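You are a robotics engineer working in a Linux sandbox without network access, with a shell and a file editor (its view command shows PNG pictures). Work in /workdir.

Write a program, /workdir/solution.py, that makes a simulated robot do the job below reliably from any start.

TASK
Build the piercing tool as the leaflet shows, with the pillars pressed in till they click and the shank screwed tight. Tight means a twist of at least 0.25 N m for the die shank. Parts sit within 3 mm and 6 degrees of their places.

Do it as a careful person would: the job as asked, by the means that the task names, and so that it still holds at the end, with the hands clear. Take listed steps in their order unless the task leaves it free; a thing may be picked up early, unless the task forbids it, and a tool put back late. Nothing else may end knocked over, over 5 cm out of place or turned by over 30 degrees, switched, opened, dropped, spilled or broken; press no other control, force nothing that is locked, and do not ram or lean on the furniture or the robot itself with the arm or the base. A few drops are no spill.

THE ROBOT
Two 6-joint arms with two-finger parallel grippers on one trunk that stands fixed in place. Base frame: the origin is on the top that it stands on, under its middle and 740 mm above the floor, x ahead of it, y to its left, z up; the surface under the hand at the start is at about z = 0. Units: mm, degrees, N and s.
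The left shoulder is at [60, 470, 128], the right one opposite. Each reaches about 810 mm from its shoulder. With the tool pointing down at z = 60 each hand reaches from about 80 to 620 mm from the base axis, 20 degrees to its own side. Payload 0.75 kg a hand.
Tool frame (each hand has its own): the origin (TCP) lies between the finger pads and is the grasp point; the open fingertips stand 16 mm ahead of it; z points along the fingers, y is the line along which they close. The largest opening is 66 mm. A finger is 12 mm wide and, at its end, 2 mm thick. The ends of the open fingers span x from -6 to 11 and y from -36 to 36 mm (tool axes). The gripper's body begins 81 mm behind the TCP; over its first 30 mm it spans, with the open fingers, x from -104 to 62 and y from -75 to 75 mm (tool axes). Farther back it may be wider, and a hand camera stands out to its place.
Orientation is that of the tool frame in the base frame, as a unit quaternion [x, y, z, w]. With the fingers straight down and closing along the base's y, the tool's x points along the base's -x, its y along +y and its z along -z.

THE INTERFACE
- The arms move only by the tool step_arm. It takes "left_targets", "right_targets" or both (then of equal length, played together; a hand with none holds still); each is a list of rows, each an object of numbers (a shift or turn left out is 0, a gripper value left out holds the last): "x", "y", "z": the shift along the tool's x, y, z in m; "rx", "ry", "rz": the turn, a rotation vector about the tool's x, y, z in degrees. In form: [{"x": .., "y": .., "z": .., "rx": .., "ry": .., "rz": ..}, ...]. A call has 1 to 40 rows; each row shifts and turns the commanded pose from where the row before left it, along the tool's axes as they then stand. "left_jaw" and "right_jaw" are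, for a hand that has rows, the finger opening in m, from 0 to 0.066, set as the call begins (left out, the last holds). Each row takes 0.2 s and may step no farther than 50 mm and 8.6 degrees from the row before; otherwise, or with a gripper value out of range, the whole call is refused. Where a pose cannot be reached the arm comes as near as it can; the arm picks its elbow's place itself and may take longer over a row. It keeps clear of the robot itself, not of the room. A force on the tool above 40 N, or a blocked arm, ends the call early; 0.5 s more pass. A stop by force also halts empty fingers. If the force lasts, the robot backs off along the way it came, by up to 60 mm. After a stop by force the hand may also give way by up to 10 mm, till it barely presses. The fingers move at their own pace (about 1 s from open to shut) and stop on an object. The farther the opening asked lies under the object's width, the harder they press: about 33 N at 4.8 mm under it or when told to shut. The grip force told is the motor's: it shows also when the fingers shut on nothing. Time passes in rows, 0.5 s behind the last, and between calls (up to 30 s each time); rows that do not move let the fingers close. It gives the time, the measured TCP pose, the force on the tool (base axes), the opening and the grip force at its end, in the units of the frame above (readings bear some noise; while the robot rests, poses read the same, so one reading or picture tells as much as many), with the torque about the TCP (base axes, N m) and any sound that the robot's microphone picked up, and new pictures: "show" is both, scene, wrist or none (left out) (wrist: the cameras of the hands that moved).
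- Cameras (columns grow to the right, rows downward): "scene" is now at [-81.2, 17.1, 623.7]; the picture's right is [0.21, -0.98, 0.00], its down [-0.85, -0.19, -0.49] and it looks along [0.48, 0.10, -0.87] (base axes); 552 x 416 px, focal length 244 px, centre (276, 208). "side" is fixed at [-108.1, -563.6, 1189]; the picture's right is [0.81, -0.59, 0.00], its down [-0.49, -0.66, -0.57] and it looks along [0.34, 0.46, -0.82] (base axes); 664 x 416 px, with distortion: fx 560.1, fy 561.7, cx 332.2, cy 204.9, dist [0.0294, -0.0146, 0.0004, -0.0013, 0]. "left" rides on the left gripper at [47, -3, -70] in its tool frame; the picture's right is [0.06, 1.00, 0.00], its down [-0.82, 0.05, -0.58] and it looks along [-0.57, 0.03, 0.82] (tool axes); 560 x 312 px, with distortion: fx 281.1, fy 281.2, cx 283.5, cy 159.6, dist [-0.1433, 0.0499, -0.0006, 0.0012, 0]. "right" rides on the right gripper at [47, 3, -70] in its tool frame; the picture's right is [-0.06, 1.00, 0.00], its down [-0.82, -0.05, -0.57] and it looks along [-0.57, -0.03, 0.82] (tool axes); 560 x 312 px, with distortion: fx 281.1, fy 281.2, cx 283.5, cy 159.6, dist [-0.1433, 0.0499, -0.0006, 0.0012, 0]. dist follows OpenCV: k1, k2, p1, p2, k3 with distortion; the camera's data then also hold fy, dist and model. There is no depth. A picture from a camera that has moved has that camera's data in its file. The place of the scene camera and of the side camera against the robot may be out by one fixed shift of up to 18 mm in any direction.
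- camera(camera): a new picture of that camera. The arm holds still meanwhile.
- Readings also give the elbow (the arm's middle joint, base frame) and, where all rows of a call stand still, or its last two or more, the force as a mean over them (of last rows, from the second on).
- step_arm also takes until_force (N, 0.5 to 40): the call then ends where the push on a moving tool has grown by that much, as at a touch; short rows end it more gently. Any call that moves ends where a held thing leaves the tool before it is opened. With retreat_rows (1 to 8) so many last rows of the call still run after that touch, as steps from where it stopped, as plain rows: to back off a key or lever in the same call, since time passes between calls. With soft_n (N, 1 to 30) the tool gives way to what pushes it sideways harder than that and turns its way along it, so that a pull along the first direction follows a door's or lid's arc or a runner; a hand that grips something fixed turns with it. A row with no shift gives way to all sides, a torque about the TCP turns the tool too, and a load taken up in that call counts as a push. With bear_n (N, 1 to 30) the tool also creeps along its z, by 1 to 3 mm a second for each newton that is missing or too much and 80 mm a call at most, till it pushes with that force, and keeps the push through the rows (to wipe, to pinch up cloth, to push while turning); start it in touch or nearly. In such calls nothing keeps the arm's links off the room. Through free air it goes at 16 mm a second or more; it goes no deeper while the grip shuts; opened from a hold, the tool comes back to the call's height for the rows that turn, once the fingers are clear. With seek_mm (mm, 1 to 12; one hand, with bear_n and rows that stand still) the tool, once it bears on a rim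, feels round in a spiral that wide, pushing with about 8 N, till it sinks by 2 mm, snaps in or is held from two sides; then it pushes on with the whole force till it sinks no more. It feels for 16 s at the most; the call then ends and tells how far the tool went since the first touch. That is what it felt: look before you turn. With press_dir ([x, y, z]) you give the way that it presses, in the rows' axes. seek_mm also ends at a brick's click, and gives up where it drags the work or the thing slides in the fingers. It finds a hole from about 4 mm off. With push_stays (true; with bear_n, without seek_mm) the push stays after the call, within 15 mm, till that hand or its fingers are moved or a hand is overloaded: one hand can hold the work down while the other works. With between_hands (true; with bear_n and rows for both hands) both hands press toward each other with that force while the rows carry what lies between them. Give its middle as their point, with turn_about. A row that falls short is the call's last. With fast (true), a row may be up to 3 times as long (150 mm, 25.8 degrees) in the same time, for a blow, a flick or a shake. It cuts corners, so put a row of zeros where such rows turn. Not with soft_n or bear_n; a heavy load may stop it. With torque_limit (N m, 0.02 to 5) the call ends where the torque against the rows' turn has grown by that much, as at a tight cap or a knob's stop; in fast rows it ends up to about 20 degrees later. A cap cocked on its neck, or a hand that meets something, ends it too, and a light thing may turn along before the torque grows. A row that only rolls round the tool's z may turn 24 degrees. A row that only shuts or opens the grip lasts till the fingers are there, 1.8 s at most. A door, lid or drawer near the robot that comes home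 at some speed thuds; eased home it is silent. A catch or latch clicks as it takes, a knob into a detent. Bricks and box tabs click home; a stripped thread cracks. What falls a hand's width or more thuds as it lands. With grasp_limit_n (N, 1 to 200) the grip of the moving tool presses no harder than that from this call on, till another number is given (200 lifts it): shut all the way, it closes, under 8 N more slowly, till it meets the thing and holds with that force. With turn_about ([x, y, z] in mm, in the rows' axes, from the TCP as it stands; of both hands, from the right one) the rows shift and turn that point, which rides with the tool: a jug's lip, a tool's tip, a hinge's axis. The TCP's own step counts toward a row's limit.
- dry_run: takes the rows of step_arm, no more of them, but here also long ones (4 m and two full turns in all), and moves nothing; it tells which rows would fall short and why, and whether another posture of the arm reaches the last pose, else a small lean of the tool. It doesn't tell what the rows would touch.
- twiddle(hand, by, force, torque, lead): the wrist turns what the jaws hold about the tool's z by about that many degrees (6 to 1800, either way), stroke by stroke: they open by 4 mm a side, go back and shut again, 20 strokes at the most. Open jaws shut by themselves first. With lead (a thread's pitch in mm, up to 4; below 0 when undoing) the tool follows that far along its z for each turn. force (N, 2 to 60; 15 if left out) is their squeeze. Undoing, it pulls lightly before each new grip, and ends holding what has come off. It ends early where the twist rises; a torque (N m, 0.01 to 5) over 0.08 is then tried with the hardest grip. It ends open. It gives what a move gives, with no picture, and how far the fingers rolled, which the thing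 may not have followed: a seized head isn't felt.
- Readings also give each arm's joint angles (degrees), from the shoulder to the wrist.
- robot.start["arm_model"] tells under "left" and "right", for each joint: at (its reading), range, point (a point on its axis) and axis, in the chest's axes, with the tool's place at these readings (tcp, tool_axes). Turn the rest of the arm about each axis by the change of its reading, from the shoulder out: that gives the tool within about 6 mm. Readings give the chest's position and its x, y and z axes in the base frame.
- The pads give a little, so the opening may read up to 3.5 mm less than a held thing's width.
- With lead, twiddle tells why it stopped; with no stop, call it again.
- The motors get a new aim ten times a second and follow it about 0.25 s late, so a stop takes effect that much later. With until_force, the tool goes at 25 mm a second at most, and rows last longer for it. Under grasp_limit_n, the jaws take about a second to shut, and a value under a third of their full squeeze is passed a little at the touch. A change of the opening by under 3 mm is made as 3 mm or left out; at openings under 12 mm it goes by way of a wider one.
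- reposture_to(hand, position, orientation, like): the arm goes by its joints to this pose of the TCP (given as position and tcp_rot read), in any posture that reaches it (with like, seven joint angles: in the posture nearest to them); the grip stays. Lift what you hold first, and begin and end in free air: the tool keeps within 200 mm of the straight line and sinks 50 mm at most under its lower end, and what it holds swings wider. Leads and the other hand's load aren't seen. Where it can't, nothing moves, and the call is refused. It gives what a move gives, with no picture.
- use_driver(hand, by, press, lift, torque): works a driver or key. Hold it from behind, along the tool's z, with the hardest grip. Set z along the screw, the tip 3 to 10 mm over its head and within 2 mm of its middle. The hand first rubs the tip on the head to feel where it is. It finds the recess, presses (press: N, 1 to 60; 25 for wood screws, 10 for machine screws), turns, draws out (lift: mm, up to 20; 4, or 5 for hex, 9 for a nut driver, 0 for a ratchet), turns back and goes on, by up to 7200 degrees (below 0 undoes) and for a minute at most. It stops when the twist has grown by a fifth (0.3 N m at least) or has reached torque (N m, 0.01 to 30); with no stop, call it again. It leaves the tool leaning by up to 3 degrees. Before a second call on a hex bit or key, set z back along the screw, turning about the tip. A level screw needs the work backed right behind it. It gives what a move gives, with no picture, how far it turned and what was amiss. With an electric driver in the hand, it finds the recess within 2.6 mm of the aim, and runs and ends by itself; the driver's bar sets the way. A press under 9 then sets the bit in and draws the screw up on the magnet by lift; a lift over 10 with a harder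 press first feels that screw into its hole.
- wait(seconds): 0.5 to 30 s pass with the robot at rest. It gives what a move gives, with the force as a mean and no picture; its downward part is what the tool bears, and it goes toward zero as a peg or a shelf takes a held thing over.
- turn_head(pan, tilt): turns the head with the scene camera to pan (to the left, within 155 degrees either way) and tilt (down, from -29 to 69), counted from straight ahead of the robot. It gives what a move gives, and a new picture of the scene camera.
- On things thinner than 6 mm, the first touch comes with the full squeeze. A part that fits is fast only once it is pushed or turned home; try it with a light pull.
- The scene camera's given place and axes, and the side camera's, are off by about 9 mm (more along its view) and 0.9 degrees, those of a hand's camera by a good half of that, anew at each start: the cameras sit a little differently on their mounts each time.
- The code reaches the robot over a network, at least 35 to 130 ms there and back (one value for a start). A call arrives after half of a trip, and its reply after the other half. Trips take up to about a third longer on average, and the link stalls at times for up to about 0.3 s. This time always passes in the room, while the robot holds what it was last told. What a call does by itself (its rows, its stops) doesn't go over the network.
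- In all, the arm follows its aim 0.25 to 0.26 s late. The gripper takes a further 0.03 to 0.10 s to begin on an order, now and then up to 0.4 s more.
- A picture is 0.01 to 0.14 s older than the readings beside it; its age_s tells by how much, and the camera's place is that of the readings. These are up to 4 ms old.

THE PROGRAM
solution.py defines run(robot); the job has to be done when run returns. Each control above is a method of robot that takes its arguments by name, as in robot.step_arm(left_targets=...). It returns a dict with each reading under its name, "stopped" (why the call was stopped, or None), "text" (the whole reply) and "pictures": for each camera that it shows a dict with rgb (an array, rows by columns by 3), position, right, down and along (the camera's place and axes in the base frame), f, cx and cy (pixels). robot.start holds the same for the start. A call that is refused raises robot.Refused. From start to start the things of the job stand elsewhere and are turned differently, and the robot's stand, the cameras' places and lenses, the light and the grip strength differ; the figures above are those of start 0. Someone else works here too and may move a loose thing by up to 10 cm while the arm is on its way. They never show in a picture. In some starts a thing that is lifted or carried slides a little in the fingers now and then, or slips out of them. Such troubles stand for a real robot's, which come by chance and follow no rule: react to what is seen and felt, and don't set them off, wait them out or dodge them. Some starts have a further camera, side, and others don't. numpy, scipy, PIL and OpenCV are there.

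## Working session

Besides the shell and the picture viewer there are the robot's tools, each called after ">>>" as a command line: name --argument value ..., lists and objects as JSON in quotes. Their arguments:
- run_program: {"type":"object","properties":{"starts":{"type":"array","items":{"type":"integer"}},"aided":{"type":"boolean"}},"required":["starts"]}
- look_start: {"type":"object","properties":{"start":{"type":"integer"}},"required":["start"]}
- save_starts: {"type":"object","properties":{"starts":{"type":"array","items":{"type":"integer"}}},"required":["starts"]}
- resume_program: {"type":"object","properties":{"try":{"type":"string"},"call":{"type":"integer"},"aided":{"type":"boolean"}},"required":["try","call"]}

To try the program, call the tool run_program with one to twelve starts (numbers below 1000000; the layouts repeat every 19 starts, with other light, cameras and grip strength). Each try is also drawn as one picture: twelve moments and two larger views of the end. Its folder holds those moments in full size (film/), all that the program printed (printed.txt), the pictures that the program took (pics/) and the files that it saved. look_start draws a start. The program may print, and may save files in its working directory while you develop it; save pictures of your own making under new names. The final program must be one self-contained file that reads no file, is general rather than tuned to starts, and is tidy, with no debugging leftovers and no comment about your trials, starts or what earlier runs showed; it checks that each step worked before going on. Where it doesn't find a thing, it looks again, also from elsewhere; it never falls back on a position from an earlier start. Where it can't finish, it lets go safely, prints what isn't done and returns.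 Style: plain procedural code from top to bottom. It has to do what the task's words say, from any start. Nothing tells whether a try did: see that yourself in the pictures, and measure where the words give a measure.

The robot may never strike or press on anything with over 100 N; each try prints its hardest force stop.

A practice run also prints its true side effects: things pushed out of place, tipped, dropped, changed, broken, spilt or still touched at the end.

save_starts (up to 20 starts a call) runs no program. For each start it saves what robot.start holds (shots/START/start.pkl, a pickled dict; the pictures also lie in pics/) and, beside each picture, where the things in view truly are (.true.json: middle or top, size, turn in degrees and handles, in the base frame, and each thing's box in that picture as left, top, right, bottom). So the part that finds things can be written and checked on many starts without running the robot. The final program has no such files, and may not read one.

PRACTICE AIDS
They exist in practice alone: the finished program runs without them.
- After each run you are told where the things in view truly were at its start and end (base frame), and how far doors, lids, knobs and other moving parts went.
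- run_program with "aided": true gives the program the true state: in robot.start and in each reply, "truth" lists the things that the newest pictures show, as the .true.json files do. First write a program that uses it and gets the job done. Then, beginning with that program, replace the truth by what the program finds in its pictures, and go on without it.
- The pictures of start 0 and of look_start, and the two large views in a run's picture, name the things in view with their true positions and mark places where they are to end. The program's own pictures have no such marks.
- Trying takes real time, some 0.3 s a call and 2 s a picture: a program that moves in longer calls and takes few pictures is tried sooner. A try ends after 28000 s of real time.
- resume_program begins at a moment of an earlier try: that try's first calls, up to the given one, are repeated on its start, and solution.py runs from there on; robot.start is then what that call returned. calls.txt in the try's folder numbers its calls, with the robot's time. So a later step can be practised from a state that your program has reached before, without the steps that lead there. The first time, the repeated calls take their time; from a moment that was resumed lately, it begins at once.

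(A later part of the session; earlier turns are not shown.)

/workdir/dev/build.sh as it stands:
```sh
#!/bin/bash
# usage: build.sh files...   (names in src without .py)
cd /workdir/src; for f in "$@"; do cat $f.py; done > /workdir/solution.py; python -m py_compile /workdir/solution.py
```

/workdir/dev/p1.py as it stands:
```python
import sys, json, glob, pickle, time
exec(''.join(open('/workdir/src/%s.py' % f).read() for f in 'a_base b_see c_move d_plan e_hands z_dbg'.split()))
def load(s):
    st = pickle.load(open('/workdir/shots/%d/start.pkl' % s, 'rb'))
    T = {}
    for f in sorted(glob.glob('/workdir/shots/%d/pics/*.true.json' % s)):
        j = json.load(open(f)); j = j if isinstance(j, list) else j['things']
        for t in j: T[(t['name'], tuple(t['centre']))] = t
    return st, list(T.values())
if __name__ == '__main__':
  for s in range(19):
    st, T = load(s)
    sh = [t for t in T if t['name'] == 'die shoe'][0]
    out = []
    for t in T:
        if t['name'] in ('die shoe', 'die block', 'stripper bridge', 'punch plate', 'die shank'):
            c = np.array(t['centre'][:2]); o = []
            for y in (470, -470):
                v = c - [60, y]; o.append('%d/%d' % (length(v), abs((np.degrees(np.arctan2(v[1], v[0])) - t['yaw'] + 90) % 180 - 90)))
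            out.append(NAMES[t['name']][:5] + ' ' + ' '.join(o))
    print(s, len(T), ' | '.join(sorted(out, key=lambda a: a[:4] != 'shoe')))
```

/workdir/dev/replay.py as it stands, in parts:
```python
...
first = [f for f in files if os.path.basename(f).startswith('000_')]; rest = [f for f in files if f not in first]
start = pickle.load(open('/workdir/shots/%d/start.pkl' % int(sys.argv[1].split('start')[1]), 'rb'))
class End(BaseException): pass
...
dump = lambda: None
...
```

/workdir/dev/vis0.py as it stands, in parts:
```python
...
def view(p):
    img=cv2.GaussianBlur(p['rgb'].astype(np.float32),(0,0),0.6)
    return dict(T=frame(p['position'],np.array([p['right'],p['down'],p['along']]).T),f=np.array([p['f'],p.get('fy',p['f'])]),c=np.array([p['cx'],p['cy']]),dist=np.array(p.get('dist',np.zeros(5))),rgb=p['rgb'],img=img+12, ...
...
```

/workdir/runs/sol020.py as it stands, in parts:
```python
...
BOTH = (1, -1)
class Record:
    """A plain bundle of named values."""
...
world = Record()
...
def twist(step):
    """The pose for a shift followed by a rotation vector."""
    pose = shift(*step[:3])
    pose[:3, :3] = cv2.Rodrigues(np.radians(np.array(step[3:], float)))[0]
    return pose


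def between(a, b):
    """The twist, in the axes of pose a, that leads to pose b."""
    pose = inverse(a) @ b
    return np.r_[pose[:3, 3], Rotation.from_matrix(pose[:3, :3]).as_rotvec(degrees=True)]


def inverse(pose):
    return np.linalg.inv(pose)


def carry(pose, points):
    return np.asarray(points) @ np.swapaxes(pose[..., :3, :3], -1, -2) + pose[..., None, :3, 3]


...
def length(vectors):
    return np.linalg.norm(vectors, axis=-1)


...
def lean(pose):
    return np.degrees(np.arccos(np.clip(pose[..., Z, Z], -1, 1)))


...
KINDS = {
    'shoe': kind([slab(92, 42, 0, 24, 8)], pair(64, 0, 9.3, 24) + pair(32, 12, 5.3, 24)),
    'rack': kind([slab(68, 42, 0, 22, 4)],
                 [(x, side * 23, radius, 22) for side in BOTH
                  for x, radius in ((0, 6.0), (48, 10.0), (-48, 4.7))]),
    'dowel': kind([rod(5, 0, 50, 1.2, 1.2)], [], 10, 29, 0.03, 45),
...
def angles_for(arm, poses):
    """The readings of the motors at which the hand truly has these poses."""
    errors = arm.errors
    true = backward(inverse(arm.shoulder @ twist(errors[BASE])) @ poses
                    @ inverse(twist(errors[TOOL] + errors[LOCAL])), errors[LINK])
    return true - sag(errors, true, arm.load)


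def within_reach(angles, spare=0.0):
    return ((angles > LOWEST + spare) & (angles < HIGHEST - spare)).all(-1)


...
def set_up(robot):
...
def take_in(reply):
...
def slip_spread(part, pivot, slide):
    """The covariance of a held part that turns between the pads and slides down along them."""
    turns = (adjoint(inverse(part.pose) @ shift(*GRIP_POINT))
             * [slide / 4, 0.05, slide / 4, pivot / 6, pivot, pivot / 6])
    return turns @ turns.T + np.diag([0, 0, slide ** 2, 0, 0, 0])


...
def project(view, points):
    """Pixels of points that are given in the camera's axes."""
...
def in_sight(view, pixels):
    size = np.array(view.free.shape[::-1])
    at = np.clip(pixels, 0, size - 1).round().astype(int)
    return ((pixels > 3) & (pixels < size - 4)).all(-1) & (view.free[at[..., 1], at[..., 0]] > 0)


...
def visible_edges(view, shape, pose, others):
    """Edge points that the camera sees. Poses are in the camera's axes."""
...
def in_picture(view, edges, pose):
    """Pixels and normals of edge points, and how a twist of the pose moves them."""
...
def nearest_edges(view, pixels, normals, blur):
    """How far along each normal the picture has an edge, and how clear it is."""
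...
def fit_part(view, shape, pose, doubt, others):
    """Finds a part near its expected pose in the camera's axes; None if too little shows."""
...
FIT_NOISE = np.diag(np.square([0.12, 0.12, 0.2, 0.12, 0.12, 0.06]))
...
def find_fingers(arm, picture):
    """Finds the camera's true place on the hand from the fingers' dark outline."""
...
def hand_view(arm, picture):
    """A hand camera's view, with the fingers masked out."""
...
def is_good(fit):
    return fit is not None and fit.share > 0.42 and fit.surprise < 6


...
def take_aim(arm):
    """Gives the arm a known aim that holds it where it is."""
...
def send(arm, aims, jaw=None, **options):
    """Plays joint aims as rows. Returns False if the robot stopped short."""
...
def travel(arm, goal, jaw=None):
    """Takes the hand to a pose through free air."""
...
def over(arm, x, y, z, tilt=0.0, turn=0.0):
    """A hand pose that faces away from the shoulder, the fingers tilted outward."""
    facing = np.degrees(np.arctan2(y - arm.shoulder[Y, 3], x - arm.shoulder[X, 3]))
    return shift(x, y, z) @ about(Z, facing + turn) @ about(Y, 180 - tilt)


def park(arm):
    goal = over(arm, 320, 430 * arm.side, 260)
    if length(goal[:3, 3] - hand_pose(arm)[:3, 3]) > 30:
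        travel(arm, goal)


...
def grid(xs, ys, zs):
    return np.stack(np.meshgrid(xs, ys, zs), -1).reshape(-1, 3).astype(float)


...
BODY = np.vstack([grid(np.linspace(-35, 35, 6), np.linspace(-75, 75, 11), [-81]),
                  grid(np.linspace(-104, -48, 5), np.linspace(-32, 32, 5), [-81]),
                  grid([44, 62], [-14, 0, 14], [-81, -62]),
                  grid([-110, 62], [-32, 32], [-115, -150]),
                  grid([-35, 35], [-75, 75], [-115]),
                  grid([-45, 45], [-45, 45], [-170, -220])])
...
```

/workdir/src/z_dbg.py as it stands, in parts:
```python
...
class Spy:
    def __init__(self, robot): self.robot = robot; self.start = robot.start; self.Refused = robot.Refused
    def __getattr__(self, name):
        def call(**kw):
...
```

```bash
cd /workdir; cat > dev/h7.py <<'EOF'
import sys, glob, pickle, json
exec(''.join(open('/workdir/src/%s.py' % f).read() for f in 'a_base b_see'.split()))
np.set_printoptions(suppress=True, precision=1, linewidth=200)
world.random = np.random.default_rng(0)
def picture(f):
    j = json.load(open(f[:-4] + '.json')); j['rgb'] = cv2.imread(f)[:, :, ::-1].copy(); return j
def taken_mask(view, parts):
    mask = np.zeros(view.free.shape, np.uint8)
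    for shape, pose in parts:
        e = visible_edges(view, shape, pose, [])
        if len(e):
            step = 0.5 * np.minimum(length(np.diff(e[:, :3], axis=0, append=e[:1, :3])), length(np.diff(e[:, :3], axis=0, prepend=e[-1:, :3])))
            ends = project(view, carry(pose, np.stack([e[:, :3] + s * np.minimum(step, 5)[:, None] * e[:, 3:] for s in BOTH], 1)))
            cv2.polylines(mask, list(ends.round().astype(np.int32)), False, 1, 3)
    return mask
def support(view, shape, pose, others, mask):
    e = visible_edges(view, shape, pose, others)
    px, n, _ = in_picture(view, e, pose)
    off, clear = nearest_edges(view, px, n, 1)
    s = np.minimum(clear * 4, 1) * np.exp(-0.5 * (off / 0.8) ** 2)
    at = px.round().astype(int)
    return np.where(mask[at[:, 1], at[:, 0]] > 0, np.minimum(s, 0.4), s).mean()
for f in sys.argv[1:]:
    R = pickle.load(open('/workdir/dev/held/%s.pkl' % f, 'rb')); last = None
    for r in R:
        new = last is None or not np.allclose(last['after'], r['pose'], atol=0.5) and r['name'] != last['name'] or abs(last['after'] - r['pose']).max() > 1.5 or r['n'] - last['n'] > 14
        if new: pose = r['pose']; P = r['doubt']
        last = r
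        arm = Record(camera=r['camera'], opening=r['opening']); view = hand_view(arm, picture(r['file']))
        shape = KINDS[r['name']]; others = [(KINDS[n], T) for n, T in r['others']]; C = inverse(r['camera'])
        part = Record(pose=pose); P = P + slip_spread(part, 1, 0.3)
        nar = fit_part(view, shape, C @ pose, P + FIT_NOISE, others)
        W = P + FIT_NOISE + slip_spread(part, 7, 3)
        wide = fit_part(view, shape, C @ pose, W, others)
        if nar is None or wide is None: print(f, r['n'], r['name'], 'none'); continue
        use = nar; d = wide.step - nar.step
        if d @ np.linalg.solve(nar.after + wide.after, d) > 3 ** 2:
            mask = taken_mask(view, others)
            a, b = (support(view, shape, C @ pose @ twist(x.step), others, mask) for x in (nar, wide))
            t = between(pose @ twist(nar.step), pose @ twist(wide.step))
            tl = lambda x: lean(r['hand'] @ pose @ twist(x.step))
            if b > a + 0.1: use = wide
            print(f, r['n'], r['name'], 'share %.2f %.2f sup %.2f %.2f' % (nar.share, wide.share, a, b), 'TAKE' if use is wide else '', t[:3], 'tilt n %.1f w %.1f' % (tl(nar), tl(wide)), r['truth'])
        if is_good(use): pose = pose @ twist(use.step); P = use.after
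EOF
export OMP_NUM_THREADS=1; (python dev/h7.py 020_start1 020_start15 019_start0 019_start4 > /tmp/a.txt 2>&1 & python dev/h7.py 020_start0 020_start3 019_start6 019_start10 019_start12 > /tmp/b.txt 2>&1; wait; cat /tmp/a.txt /tmp/b.txt | sed 's/_start/_/; s/  */ /g' | cut -c1-140)
```

```text
020_1 28 dowel share 0.83 0.63 sup 0.68 0.50 [-1. -4.6 -0.2] tilt n 0.2 w 5.8 err [ 0.8 -2. -0. ] z 31 tilt 0/5.7
020_1 30 dowel share 0.71 0.49 sup 0.78 0.51 [-0.2 -9.7 -5.7] tilt n 5.7 w 10.0 err [ 2. -3.2 -2. ] z 37 tilt 6/10.4
020_1 42 dowel share 0.62 0.73 sup 0.61 0.74 TAKE [0.2 1.1 0.5] tilt n 26.4 w 28.1 err [ 4.3 -2.1 -5.2] z 23 tilt 28/0.7
020_1 60 dowel share 0.24 0.52 sup 0.44 0.57 TAKE [ 0.1 1. -1.8] tilt n 22.9 w 24.8 err [ 2.9 -5.3 -5.8] z 23 tilt 29/1.0
020_1 63 dowel share 0.16 0.76 sup 0.52 0.80 TAKE [-0.1 3.5 -2.5] tilt n 23.4 w 30.0 err [ 6.7 -3.1 -10.7] z 23 tilt 39/2.4
020_1 90 dowel share 0.65 0.67 sup 0.71 0.59 [ 1.3 -3.2 -0.7] tilt n 0.3 w 5.2 err [ 0.8 -0.6 0.3] z 28 tilt 0/5.3
020_1 128 block share 0.17 0.80 sup 0.26 0.72 TAKE [-0.2 0. -5.7] tilt n 0.5 w 1.2 err [ 0.6 0.1 -0.2] z 68 tilt 1/1.2 yaw 0.0/-0.1
020_1 176 block share 0.74 0.76 sup 0.73 0.73 [-0.4 -0.1 -0.5] tilt n 1.2 w 1.7 err [ 0.1 -0.3 0.4] z 32 tilt 1/1.2 yaw 0.0/-0.0
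020_1 178 block share 0.72 0.73 sup 0.68 0.69 [-0.4 -0.1 -0.5] tilt n 0.5 w 1.0 err [ 0. -0.3 0.7] z 33 tilt 1/0.6 yaw 0.0/0.0
020_1 188 block share 0.73 0.73 sup 0.70 0.70 [-0.3 -0.1 -0.6] tilt n 0.6 w 1.1 err [-0.3 0.1 0.6] z 33 tilt 1/0.6 yaw 0.0/0.2
020_1 191 block share 0.78 0.75 sup 0.72 0.70 [-0.4 -0.2 -0.6] tilt n 0.8 w 1.4 err [-0.2 -0.3 0.6] z 32 tilt 1/0.9 yaw 0.0/0.5
020_1 193 block share 0.74 0.75 sup 0.71 0.70 [-0.4 -0.2 -0.6] tilt n 1.0 w 1.6 err [-0.1 -0.4 0.6] z 32 tilt 1/1.0 yaw 0.0/0.4
020_1 195 block share 0.76 0.77 sup 0.73 0.70 [-0.5 -0.2 -0.6] tilt n 1.4 w 2.1 err [-0.3 -0.5 0.6] z 32 tilt 2/1.4 yaw 0.0/0.1
020_1 203 block share 0.71 0.68 sup 0.69 0.67 [-0.5 -0.1 -0.9] tilt n 1.0 w 2.0 err [-0.1 -0.2 0.5] z 32 tilt 2/1.1 yaw 0.0/0.4
020_1 206 block share 0.78 0.81 sup 0.72 0.74 [-0.5 -0.2 -0.7] tilt n 0.9 w 1.8 err [-0.3 -0.6 0.5] z 32 tilt 2/0.9 yaw 0.0/0.0
020_1 208 block share 0.73 0.84 sup 0.71 0.73 [-0.4 -0.2 -0.6] tilt n 1.2 w 2.0 err [-0.3 -0.6 0.5] z 32 tilt 2/1.3 yaw 0.0/0.1
020_15 28 dowel share 0.81 0.66 sup 0.71 0.52 [-0.7 -4.4 -0.4] tilt n 0.5 w 6.3 err [-1.1 -0.8 -1.1] z 32 tilt 1/6.7
020_15 30 dowel share 0.56 0.37 sup 0.68 0.42 [ 0.1 -3.6 -2. ] tilt n 5.8 w 1.1 err [ 1.1 -2.2 -2.8] z 37 tilt 6/7.5
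020_15 48 dowel share 0.57 0.63 sup 0.57 0.66 [0.2 1.3 0.4] tilt n 21.0 w 22.7 err [ 2.9 -1.6 -4.4] z 23 tilt 23/0.6
020_15 50 dowel share 0.13 0.71 sup 0.27 0.62 TAKE [-0.3 4.9 0.8] tilt n 19.1 w 27.9 err [ 1.1 -3. -7.4] z 19 tilt 31/5.6
020_15 54 dowel share 0.53 0.93 sup 0.55 0.84 TAKE [0.4 0.6 2.1] tilt n 20.9 w 22.3 err [ 2.6 -1.8 -6.1] z 19 tilt 23/1.0
020_15 57 dowel share 0.21 0.86 sup 0.37 0.81 TAKE [-0.3 2.9 0.5] tilt n 22.6 w 28.2 err [ 1.1 -4.1 -11.6] z 18 tilt 32/6.5
020_15 86 dowel share 0.72 0.69 sup 0.70 0.52 [ 1.1 -3. -0.5] tilt n 0.3 w 4.9 err [ 0.3 -1. -0.6] z 31 tilt 0/5.0
020_15 90 dowel share 0.77 0.66 sup 0.69 0.51 [ 1.4 -2. -0.3] tilt n 4.6 w 1.4 err [-0.2 -1.6 -0.5] z 23 tilt 4/0.6
020_15 122 block share 0.76 0.79 sup 0.68 0.70 [-0.4 0. -0.1] tilt n 0.3 w 0.8 err [-0.3 -0.1 -0.1] z 67 tilt 1/1.0 yaw 0.0/0.5
020_15 129 block share 0.78 0.76 sup 0.62 0.64 [-0.4 0. -0. ] tilt n 0.3 w 0.6 err [-0.2 -0.2 0.7] z 51 tilt 1/0.6 yaw -1.0/0.2
020_15 141 block share 0.39 0.76 sup 0.45 0.74 TAKE [-0.8 -0.1 -0. ] tilt n 1.4 w 4.3 err [ 0.2 0.1 -0.2] z 27 tilt 5/4.0 yaw 0.0/0.7
020_15 143 block share 0.78 0.82 sup 0.73 0.75 [ 0.2 -0. 0. ] tilt n 1.5 w 2.1 err [-0.4 -0.5 0.6] z 31 tilt 2/1.4 yaw 0.0/0.7
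020_15 187 block share 0.74 0.77 sup 0.72 0.71 [ 0.1 -0.1 -0.3] tilt n 0.9 w 1.7 err [-0.6 -0.5 0. ] z 32 tilt 1/0.9 yaw 0.0/0.5
020_15 338 pillar share 0.54 0.44 sup 0.59 0.40 [ 5.1 -3.6 -1.2] tilt n 0.7 w 6.5 err [0. 0.5 0.5] z 34 tilt 1/0.7
020_15 340 pillar share 0.46 0.65 sup 0.44 0.63 TAKE [ 0.3 -0.2 1.7] tilt n 0.6 w 0.5 err [0.8 0.2 1.3] z 36 tilt 1/0.3
020_15 348 pillar share 0.45 0.76 sup 0.46 0.72 TAKE [ 0.7 -1. -0. ] tilt n 1.0 w 1.8 err [ 0.8 -0.1 2.1] z 34 tilt 3/1.9
020_15 356 pillar share 0.59 0.63 sup 0.55 0.63 [ 0.5 -0.4 0.4] tilt n 2.5 w 3.0 err [ 1. -0.3 1.4] z 33 tilt 4/3.1
020_15 364 pillar share 0.48 0.42 sup 0.47 0.51 [ 5.7 -2.7 -5.2] tilt n 1.3 w 7.3 err [ 0.8 -0.8 -2.1] z 33 tilt 3/0.8
020_15 366 pillar share 0.47 0.81 sup 0.57 0.76 TAKE [ 1.2 -0.4 2.7] tilt n 1.7 w 1.1 err [-0.1 0.1 0.5] z 34 tilt 1/1.0
020_15 374 pillar share 0.26 0.75 sup 0.34 0.65 TAKE [-3.5 0.8 1.9] tilt n 1.4 w 5.8 err [-0.5 0.1 -3.3] z 33 tilt 4/5.9
020_15 376 pillar share 0.39 0.88 sup 0.45 0.81 TAKE [-2.2 1.5 3.6] tilt n 1.2 w 3.1 err [-0.9 0.2 -6.8] z 33 tilt 3/1.1
020_15 383 pillar share 0.12 0.18 sup 0.24 0.41 TAKE [-6.7 3.2 -0.2] tilt n 0.9 w 12.8 err [ -5.8 1.2 -10. ] z 23 tilt 18/2.0
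020_15 392 pillar share 0.22 0.26 sup 0.33 0.32 [ 0.6 -0. -0.5] tilt n 1.4 w 0.5 err [-13.6 3.4 -9.5] z 21 tilt 44/2.3
020_15 429 pillar share 0.60 0.48 sup 0.64 0.48 [-7.6 -7.2 -1.6] tilt n 1.0 w 11.2 ?
020_15 438 pillar share 0.74 0.67 sup 0.74 0.69 [1.2 1. 0.2] tilt n 0.8 w 2.6 ?
020_15 471 spring share 0.81 0.83 sup 0.80 0.78 [-0.6 0.5 -0.4] tilt n 0.7 w 1.6 err [-0.9 -1.8 0.2] z 16 tilt 0/0.7
020_15 481 spring share 0.51 0.90 sup 0.45 0.69 TAKE [-0.9 -0. 0.3] tilt n 0.2 w 2.2 err [-0.8 -1.1 0.9] z 95 tilt 2/0.3
020_15 493 spring share 0.65 0.76 sup 0.55 0.68 TAKE [0.2 0.1 0.1] tilt n 2.2 w 1.0 err [-0.3 -0.6 1.1] z 24 tilt 0/0.7
020_15 530 spring share 0.68 0.92 sup 0.60 0.74 TAKE [0.3 0.3 0.1] tilt n 0.8 w 2.2 err [-0.4 -0.1 1.1] z 41 tilt 2/1.9
020_15 534 spring share 0.19 0.88 sup 0.29 0.77 TAKE [1.4 1.5 1. ] tilt n 0.6 w 5.6 err [-0.7 -0.5 1.1] z 39 tilt 5/5.6
020_15 549 spring share 0.36 0.81 sup 0.43 0.73 TAKE [0.9 1. 0.5] tilt n 2.0 w 5.0 err [-1. -0.6 0.2] z 39 tilt 5/3.2
019_0 95 block share 0.75 0.80 sup 0.64 0.67 [-0.4 0. 0.3] tilt n 0.3 w 0.4 err [-0.1 0.6 -0.1] z 69 tilt 0/0.2 yaw 0.0/0.2
019_0 120 button share 0.64 0.73 sup 0.62 0.63 [ 3.1 -4.3 -1.1] tilt n 0.9 w 14.3 err [ 0. -0.3 -0.5] z 48 tilt 1/0.1
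019_0 211 pillar share 0.53 0.67 sup 0.51 0.62 TAKE [-0.1 -0.2 1.3] tilt n 0.5 w 0.5 ?
019_0 213 pillar share 0.71 0.83 sup 0.65 0.73 [ 0. -0.1 0.5] tilt n 0.7 w 1.1 ?
019_0 215 pillar share 0.71 0.86 sup 0.63 0.73 TAKE [ 0.1 -0.1 0.5] tilt n 0.5 w 0.9 ?
019_0 248 pillar share 0.56 0.73 sup 0.56 0.72 TAKE [-0.8 -0.3 2.1] tilt n 0.9 w 1.1 err [ 2. 3.4 -1.2] z 39 tilt 1/0.7
019_4 95 block share 0.80 0.87 sup 0.70 0.74 [-0.2 -0.1 0.4] tilt n 0.5 w 0.6 err [ 1. -0.3 0.1] z 68 tilt 0/0.4 yaw 0.0/-0.1
019_4 234 pillar share 0.57 0.75 sup 0.51 0.69 TAKE [ 0.4 -0.2 2.1] tilt n 0.5 w 1.1 err [0.4 0.5 0.4] z 31 tilt 1/0.5
019_4 258 pillar share 0.19 0.21 sup 0.35 0.29 [-0.4 1.7 -3.2] tilt n 1.2 w 1.0 ?
019_4 260 pillar share 0.28 0.36 sup 0.36 0.30 [-4.4 0.4 -4.4] tilt n 0.8 w 2.1 ?
019_4 262 pillar share 0.59 0.61 sup 0.29 0.32 [ 0.7 -0.3 -3.7] tilt n 1.2 w 1.5 ?
020_0 32 dowel share 0.68 0.71 sup 0.73 0.56 [ 2.1 -2.7 -0.4] tilt n 0.3 w 4.7 err [ 0.6 0.4 -0.6] z 31 tilt 0/4.7
020_0 96 block share 0.82 0.77 sup 0.66 0.61 [-0.2 0.1 0. ] tilt n 0.6 w 1.6 err [ 0.2 -0. -0.5] z 74 tilt 1/1.6 yaw 0.0/0.3
020_0 253 pillar share 0.60 0.82 sup 0.59 0.78 TAKE [ 0. -0.2 1.1] tilt n 0.6 w 1.2 ?
020_0 284 pillar share 0.66 0.86 sup 0.67 0.77 [-0. 0.5 2.4] tilt n 0.2 w 1.2 ?
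020_0 286 pillar share 0.66 0.78 sup 0.60 0.64 [0. 0.4 2.1] tilt n 0.8 w 0.2 ?
020_0 288 pillar share 0.51 0.74 sup 0.49 0.56 [0. 0. 2.] tilt n 1.1 w 0.1 ?
020_0 294 pillar share 0.56 0.73 sup 0.49 0.61 TAKE [0.1 0.4 1.9] tilt n 1.1 w 0.6 ?
020_0 339 pillar share 0.53 0.62 sup 0.57 0.49 [ 2.6 -2.1 -0.1] tilt n 0.4 w 3.4 err [0.1 1.8 0. ] z 31 tilt 0/0.4
020_0 350 pillar share 0.49 0.75 sup 0.41 0.62 TAKE [-0.7 0.7 1.2] tilt n 0.7 w 2.0 err [-0.3 1. 0.5] z 13 tilt 1/0.6
020_0 435 spring share 0.68 0.76 sup 0.61 0.65 [-0.6 -0.2 0.6] tilt n 0.5 w 1.7 err [-0.4 -0.6 0.6] z 24 tilt 0/1.0
020_0 562 plate share 0.49 0.72 sup 0.40 0.55 TAKE [-0.3 0.1 -0.4] tilt n 1.5 w 4.1 err [-0. 0.7 -0.4] z 68 tilt 4/4.0 yaw 0.0/0.3
020_0 565 plate share 0.49 0.67 sup 0.39 0.55 TAKE [-0.1 -0.1 -0.4] tilt n 2.2 w 4.0 err [0.1 0.4 0.3] z 68 tilt 4/3.9 yaw 0.0/0.5
020_0 567 plate share 0.47 0.65 sup 0.41 0.59 TAKE [-0.4 0.1 -0. ] tilt n 2.3 w 3.9 err [-1. 0. 0.1] z 68 tilt 4/3.8 yaw 0.0/0.4
020_0 569 plate share 0.44 0.63 sup 0.36 0.55 TAKE [-0.1 -0. 0.2] tilt n 2.2 w 3.9 err [-1.1 -0.1 -0.1] z 68 tilt 4/3.8 yaw 0.0/0.5
020_0 577 plate share 0.42 0.63 sup 0.41 0.57 TAKE [-0.4 -0. 0.1] tilt n 1.3 w 3.6 err [-1. 0.2 -0.5] z 68 tilt 4/3.5 yaw -1.0/-0.0
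020_0 580 plate share 0.46 0.62 sup 0.40 0.52 TAKE [-0.4 -0. -0.2] tilt n 1.1 w 3.4 err [-1.1 0.4 -0.4] z 68 tilt 3/3.3 yaw -1.0/0.1
020_0 582 plate share 0.45 0.67 sup 0.48 0.51 [ 0.1 0. -0.4] tilt n 2.5 w 2.4 err [-0.3 0.8 -1.2] z 68 tilt 4/2.3 yaw 0.0/0.4
020_0 584 plate share 0.65 0.65 sup 0.50 0.60 [-0.6 -0.1 2. ] tilt n 2.3 w 4.0 err [-0.2 1. -2. ] z 68 tilt 4/2.0 yaw 0.0/0.6
020_0 587 plate share 0.57 0.67 sup 0.57 0.58 [-0.5 -0.2 1.9] tilt n 1.1 w 2.7 err [-0.5 0.4 1.1] z 74 tilt 2/2.6 yaw -1.0/-0.3
020_0 593 plate share 0.55 0.62 sup 0.57 0.62 [-0.3 0. -0.1] tilt n 1.1 w 1.2 err [-0.4 0.4 -1. ] z 69 tilt 3/1.1 yaw -1.0/-0.3
020_0 596 plate share 0.56 0.72 sup 0.52 0.61 [-0.5 -0.2 0.7] tilt n 2.1 w 2.9 err [-0.5 0.3 0.1] z 69 tilt 3/3.0 yaw 0.0/-0.2
020_0 598 plate share 0.74 0.86 sup 0.73 0.87 TAKE [ 0. -0.1 0.3] tilt n 2.9 w 3.1 err [-0.2 -0.1 0. ] z 68 tilt 3/3.1 yaw 0.0/0.0
020_0 600 plate share 0.85 0.78 sup 0.83 0.78 [-0.4 0. -0.2] tilt n 3.3 w 3.2 err [-0.3 0.8 0.2] z 68 tilt 3/3.2 yaw 0.0/-0.0
020_0 609 plate share 0.77 0.62 sup 0.81 0.63 [ 0.2 -0.1 0.2] tilt n 1.9 w 1.9 err [-0.3 -0. 0.7] z 71 tilt 2/1.0 yaw -1.0/0.1
020_0 612 plate share 0.74 0.52 sup 0.68 0.60 [-0.9 0.1 0.5] tilt n 1.7 w 1.3 err [-0.3 -0.1 0.5] z 71 tilt 2/1.3 yaw -1.0/-0.2
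020_0 614 plate share 0.65 0.70 sup 0.68 0.66 [-0.8 0.1 0.4] tilt n 2.2 w 1.7 err [-0. -0.3 -0.1] z 71 tilt 2/1.7 yaw -1.0/0.4
020_0 616 plate share 0.68 0.80 sup 0.58 0.73 TAKE [-0.2 -0.1 0. ] tilt n 2.6 w 2.9 err [-0. 0.7 -0.1] z 71 tilt 2/2.3 yaw -1.0/0.2
020_0 619 plate share 0.40 0.60 sup 0.45 0.63 TAKE [0.7 0. 1.6] tilt n 1.7 w 2.2 err [0.3 0. 2.4] z 75 tilt 1/1.1 yaw -1.0/0.3
020_0 626 plate share 0.49 0.73 sup 0.50 0.60 [-0.1 0. -1.2] tilt n 2.0 w 2.6 err [-0.3 0.8 0.7] z 71 tilt 2/1.1 yaw -1.0/-0.1
020_0 629 plate share 0.61 0.76 sup 0.57 0.65 [-0.4 0.1 -1.1] tilt n 2.0 w 2.6 err [-0.2 0.8 -0.5] z 71 tilt 2/2.1 yaw -1.0/-0.2
020_0 631 plate share 0.62 0.66 sup 0.53 0.55 [-1. 0.2 -9.4] tilt n 2.7 w 7.7 err [-0.8 0.8 -8.2] z 70 tilt 2/7.9 yaw -1.0/0.2
020_3 62 dowel share 0.74 0.79 sup 0.73 0.58 [ 0.1 -3.2 -0.6] tilt n 0.0 w 4.3 err [-1.6 -0.2 -0.9] z 30 tilt 0/4.5
020_3 69 dowel share 0.68 0.39 sup 0.72 0.31 [ 0.3 -6.5 -3.5] tilt n 3.5 w 7.4 err [-0.9 -2.3 -1.6] z 33 tilt 4/7.5
020_3 76 dowel share 0.56 0.81 sup 0.60 0.82 TAKE [-0.2 -1.5 -0.1] tilt n 9.5 w 7.4 err [-0.3 -0.1 0.7] z 23 tilt 8/7.4
020_3 79 dowel share 0.66 0.49 sup 0.65 0.49 [-0.1 -4.1 -1.2] tilt n 1.9 w 5.0 err [-0.8 -0.7 -1.1] z 24 tilt 2/5.8
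020_3 108 block share 0.68 0.79 sup 0.61 0.71 [ 0. 0. -0.3] tilt n 0.2 w 0.9 err [0.1 0. 0.1] z 73 tilt 0/0.2 yaw 0.0/-0.0
020_3 110 block share 0.66 0.82 sup 0.64 0.74 TAKE [-0.1 -0. 0.2] tilt n 0.3 w 0.4 err [-0.2 0. -0.3] z 68 tilt 0/0.2 yaw 0.0/0.3
020_3 182 button share 0.50 0.89 sup 0.47 0.66 TAKE [-0.5 2.2 0.2] tilt n 0.9 w 5.8 err [-0.9 -0.3 1.2] z 36 tilt 9/6.0
020_3 185 button share 0.58 0.90 sup 0.44 0.52 [-0.5 1.3 0.2] tilt n 1.2 w 4.3 err [-0. 0.6 0.6] z 37 tilt 8/0.7
020_3 186 button share 0.58 0.85 sup 0.45 0.50 [-0.5 1.3 0.2] tilt n 1.0 w 4.2 err [-0.1 0.6 0.6] z 37 tilt 8/0.8
020_3 189 button share 0.54 0.93 sup 0.54 0.75 TAKE [-0.4 0.9 0.2] tilt n 0.7 w 4.6 err [-0.7 0.2 0.9] z 45 tilt 7/4.7
020_3 196 button share 0.80 0.88 sup 0.55 0.61 [-0.3 1.1 0.1] tilt n 0.4 w 3.4 err [-0. 0.5 0.9] z 33 tilt 4/0.4
020_3 223 bridge share 0.65 0.63 sup 0.53 0.59 [-0.6 -0. -0.1] tilt n 0.1 w 0.8 err [0. 0.7 0.3] z 64 tilt 0/0.1 yaw 0.0/-0.0
020_3 225 bridge share 0.66 0.60 sup 0.56 0.58 [-0.5 0. -0.1] tilt n 0.2 w 0.7 err [ 1. 0.3 -0. ] z 59 tilt 1/0.7 yaw 0.0/0.2
020_3 362 spring share 0.65 0.62 sup 0.52 0.49 [ 0.1 -0. 0.2] tilt n 0.2 w 0.6 err [-1. -0.2 1.4] z 111 tilt 0/0.1
020_3 381 spring share 0.80 0.76 sup 0.70 0.64 [-0.7 -0.3 1.9] tilt n 0.4 w 2.4 err [-1.5 -0.4 0.9] z 24 tilt 0/0.4
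020_3 399 bush share 0.69 0.77 sup 0.59 0.63 [-0.2 -0.2 -0.8] tilt n 0.2 w 0.4 err [-0. 0.4 0.4] z 117 tilt 1/0.1
019_6 106 dowel share 0.77 0.75 sup 0.67 0.51 [-2.9 1.1 -1.2] tilt n 0.2 w 4.6 err [ 0.7 -0.7 0.7] z 32 tilt 0/0.1
019_6 133 block share 0.78 0.78 sup 0.75 0.77 [0.5 0.1 0.5] tilt n 0.6 w 0.7 err [ 0.8 0.4 -0.6] z 15 tilt 0/0.5 yaw 87.0/86.6
019_6 175 button share 0.50 0.69 sup 0.41 0.57 TAKE [-0.2 0.4 1.3] tilt n 0.6 w 2.1 err [ 0.4 -0.8 -1.9] z 50 tilt 3/1.3
019_6 187 button share 0.64 0.70 sup 0.58 0.62 [-0.1 -0.5 -0.1] tilt n 2.3 w 1.3 err [ 0.8 -0.1 -0.7] z 44 tilt 3/1.6
019_6 189 button share 0.69 0.70 sup 0.58 0.59 [-0. -0.2 -0.1] tilt n 3.0 w 1.3 err [ 0.6 0.1 -0.7] z 49 tilt 3/0.2
019_6 268 bridge share 0.72 0.68 sup 0.60 0.63 [-0.4 -0.1 -0. ] tilt n 0.2 w 1.1 err [ 0.3 -1. -0.2] z 60 tilt 1/0.1 yaw 0.0/0.0
019_6 291 pillar share 0.50 0.73 sup 0.57 0.73 TAKE [ 0.3 -0.3 2. ] tilt n 0.7 w 0.8 err [ 1. -2.8 0.1] z 32 tilt 1/0.4
019_6 310 pillar share 0.64 0.82 sup 0.67 0.80 TAKE [-0.4 -0.1 2.4] tilt n 0.4 w 0.6 err [-0.3 -2.5 -0.5] z 26 tilt 0/0.4
019_10 82 block share 0.67 0.77 sup 0.67 0.69 [ 0.4 -0. 0. ] tilt n 0.5 w 0.2 err [-0.9 0. -0.1] z 76 tilt 0/0.4 yaw 0.0/-0.1
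019_10 154 button share 0.47 0.72 sup 0.53 0.69 TAKE [-0. -0.4 -1. ] tilt n 0.4 w 2.0 err [-0.2 -0.3 2.1] z 48 tilt 1/0.2
019_10 214 pillar share 0.61 0.56 sup 0.65 0.49 [ 2.8 -2.2 0.7] tilt n 0.6 w 5.3 err [-1.5 0.7 -0.1] z 32 tilt 1/0.6
019_10 216 pillar share 0.65 0.73 sup 0.66 0.68 [ 0. -0.1 1.4] tilt n 0.2 w 0.7 err [-0.8 0.5 -0. ] z 41 tilt 0/0.4
019_10 218 pillar share 0.63 0.69 sup 0.60 0.63 [ 0.1 -0.2 1.3] tilt n 0.3 w 0.3 err [-0.2 0.3 0.3] z 32 tilt 0/0.1
019_10 250 pillar share 0.61 0.69 sup 0.64 0.66 [-0.3 -0.1 1.6] tilt n 0.7 w 1.2 ?
019_10 252 pillar share 0.55 0.72 sup 0.63 0.70 [ 0.1 -0.1 1.5] tilt n 0.2 w 1.2 ?
019_10 271 pillar share 0.69 0.87 sup 0.79 0.86 [0. 0.4 2. ] tilt n 0.2 w 1.1 ?
019_10 273 pillar share 0.60 0.79 sup 0.56 0.70 TAKE [0.3 1.4 0.2] tilt n 1.2 w 0.7 ?
019_12 31 dowel share 0.82 0.71 sup 0.71 0.51 [ 0.4 -3.5 1.1] tilt n 0.5 w 3.7 err [ 1.6 -0.3 0.2] z 32 tilt 1/0.6
019_12 252 pillar share 0.58 0.59 sup 0.77 0.70 [ 0.1 0.1 -0.7] tilt n 0.2 w 0.2 err [ 1.3 -0.5 -0.4] z 35 tilt 0/0.2
```

```bash
cd /workdir; cat > dev/s1.py <<'EOF'
exec(open('/workdir/dev/p1.py').read().split("if __name__")[0])
st, T = load(0); set_up(Record(start=st))
SURVEY = [(330, 130, 0), (200, 170, 0), (170, 330, 0), (350, 300, 0), (370, 470, 0), (210, 470, 0)]
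cells = grid(np.arange(0, 700, 10), np.arange(-700, 700, 10), [0])
cnt = np.zeros(len(cells)); 
for arm in world.arms:
    arm.camera = find_fingers(arm, st['pictures'][arm.name])[0]
    view = hand_view(arm, st['pictures'][arm.name])
    for x, y, turn in SURVEY:
        P = over(arm, x, y * arm.side, 220, -12, turn); q = angles_for(arm, P)
        print(arm.name, x, y, q.round(0), within_reach(q, 3), (P @ arm.camera)[:3, 3].round(0), carry(P, BODY).max(0).round(0))
        p = carry(inverse(P @ arm.camera), cells)
        cnt += in_sight(view, project(view, p)) & (p[:, Z] > 0) & (length(p) < 460)
im = np.zeros((70, 140)); im[(69 - cells[:, 0] / 10).astype(int), (69 - cells[:, 1] / 10).astype(int)] = cnt
im = cv2.applyColorMap(cv2.resize((np.minimum(im, 5) * 51).astype(np.uint8), None, fx=7, fy=7, interpolation=0), cv2.COLORMAP_VIRIDIS)
A = []
for s in range(19):
    for t in load(s)[1]:
        A.append(t['centre']); cv2.circle(im, (int((695 - t['centre'][1]) * .7), int((695 - t['centre'][0]) * .7)), 2, (0, 0, 255), -1)
print(np.min(A, 0), np.max(A, 0)); cv2.imwrite('v/a.png', im)
EOF
python dev/s1.py
```

```text
left 330 130 [-52.  36.  47.  -0. 109.  -0.] True [306. 154. 300.] [441. 190. 445.]
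left 200 170 [-65.  14.  78.   0. 100.   0.] True [182. 199. 300.] [293. 219. 445.]
left 170 330 [-52. -15. 107.   0. 101.   0.] True [146. 354. 300.] [281. 390. 445.]
left 350 300 [-30.  15.  77.  -0. 100.   0.] True [319. 314. 300.] [486. 373. 445.]
left 370 470 [ 0. 10. 83.  0. 99.  0.] True [336. 466. 300.] [509. 545. 445.]
left 210 470 [  0. -21. 111.   0. 102.   0.] True [176. 466. 300.] [349. 545. 445.]
right 330 130 [ 52.  36.  47.   0. 109.   0.] True [ 304. -151.  300.] [441.  -1. 445.]
right 200 170 [ 65.  14.  78.  -0. 100.  -0.] True [ 180. -196.  300.] [293. -31. 445.]
right 170 330 [ 52. -15. 107.  -0. 101.  -0.] True [ 144. -351.  300.] [ 281. -201.  445.]
right 350 300 [ 30.  15.  77.   0. 100.  -0.] True [ 318. -310.  300.] [ 486. -202.  445.]
right 370 470 [ 0. 10. 83.  0. 99.  0.] True [ 338. -463.  300.] [ 509. -395.  445.]
right 210 470 [  0. -21. 111.   0. 102.   0.] True [ 178. -463.  300.] [ 349. -395.  445.]
[  79. -329.    8.] [560. 522.  56.]
```

View /workdir/v/a.png

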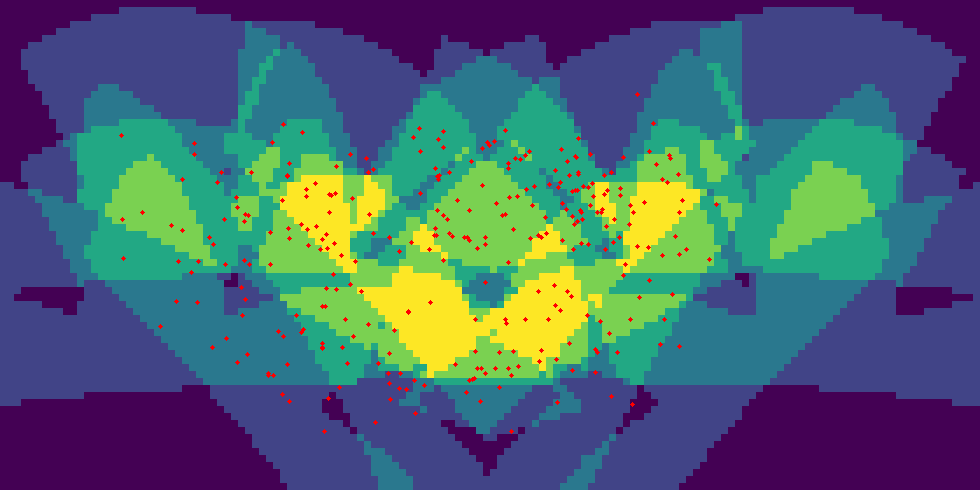

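```bash
cd /workdir; python - <<'EOF'
p='src/z_dbg.py'; s=open(p).read()
s=s.replace("self.Refused = robot.Refused\n","self.Refused = robot.Refused; pickle.dump(robot.start, open('start.pkl', 'wb'))\n",1)
open(p,'w').write(s)
p='dev/replay.py'; s=open(p).read()
s=s.replace("start = pickle.load(open('/workdir/shots","start = pickle.load(open(D + '/start.pkl', 'rb')) if os.path.exists(D + '/start.pkl') else pickle.load(open('/workdir/shots")
open(p,'w').write(s)
EOF
cat > src/t3.py <<'EOF'
SURVEY = [(340, 130), (210, 170), (130, 240), (90, 330), (210, 340), (350, 300), (170, 470), (370, 470)]
def run(robot):
    set_up(Spy(robot)); out = []
    for arm in world.arms:
        arm.camera = find_fingers(arm, robot.start['pictures'][arm.name])[0]
        take_aim(arm)
    for arm in world.arms: park(arm)
    for arm in world.arms:
        for x, y in SURVEY:
            travel(arm, over(arm, x, y * arm.side, 220, -12))
            send(arm, [arm.aim], show='wrist')
            out.append((arm.name, arm.angles, arm.opening, world.reply['pictures'][arm.name], world.reply.get('truth')))
        park(arm)
    take_in(world.robot.step_arm(left_targets=[{}], show='scene'))
    pickle.dump((out, world.reply['pictures']['scene'], world.reply.get('truth')), open('survey.pkl', 'wb'))
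EOF
dev/build.sh a_base b_see c_move d_plan z_dbg t3
```

```text
(no output)
```

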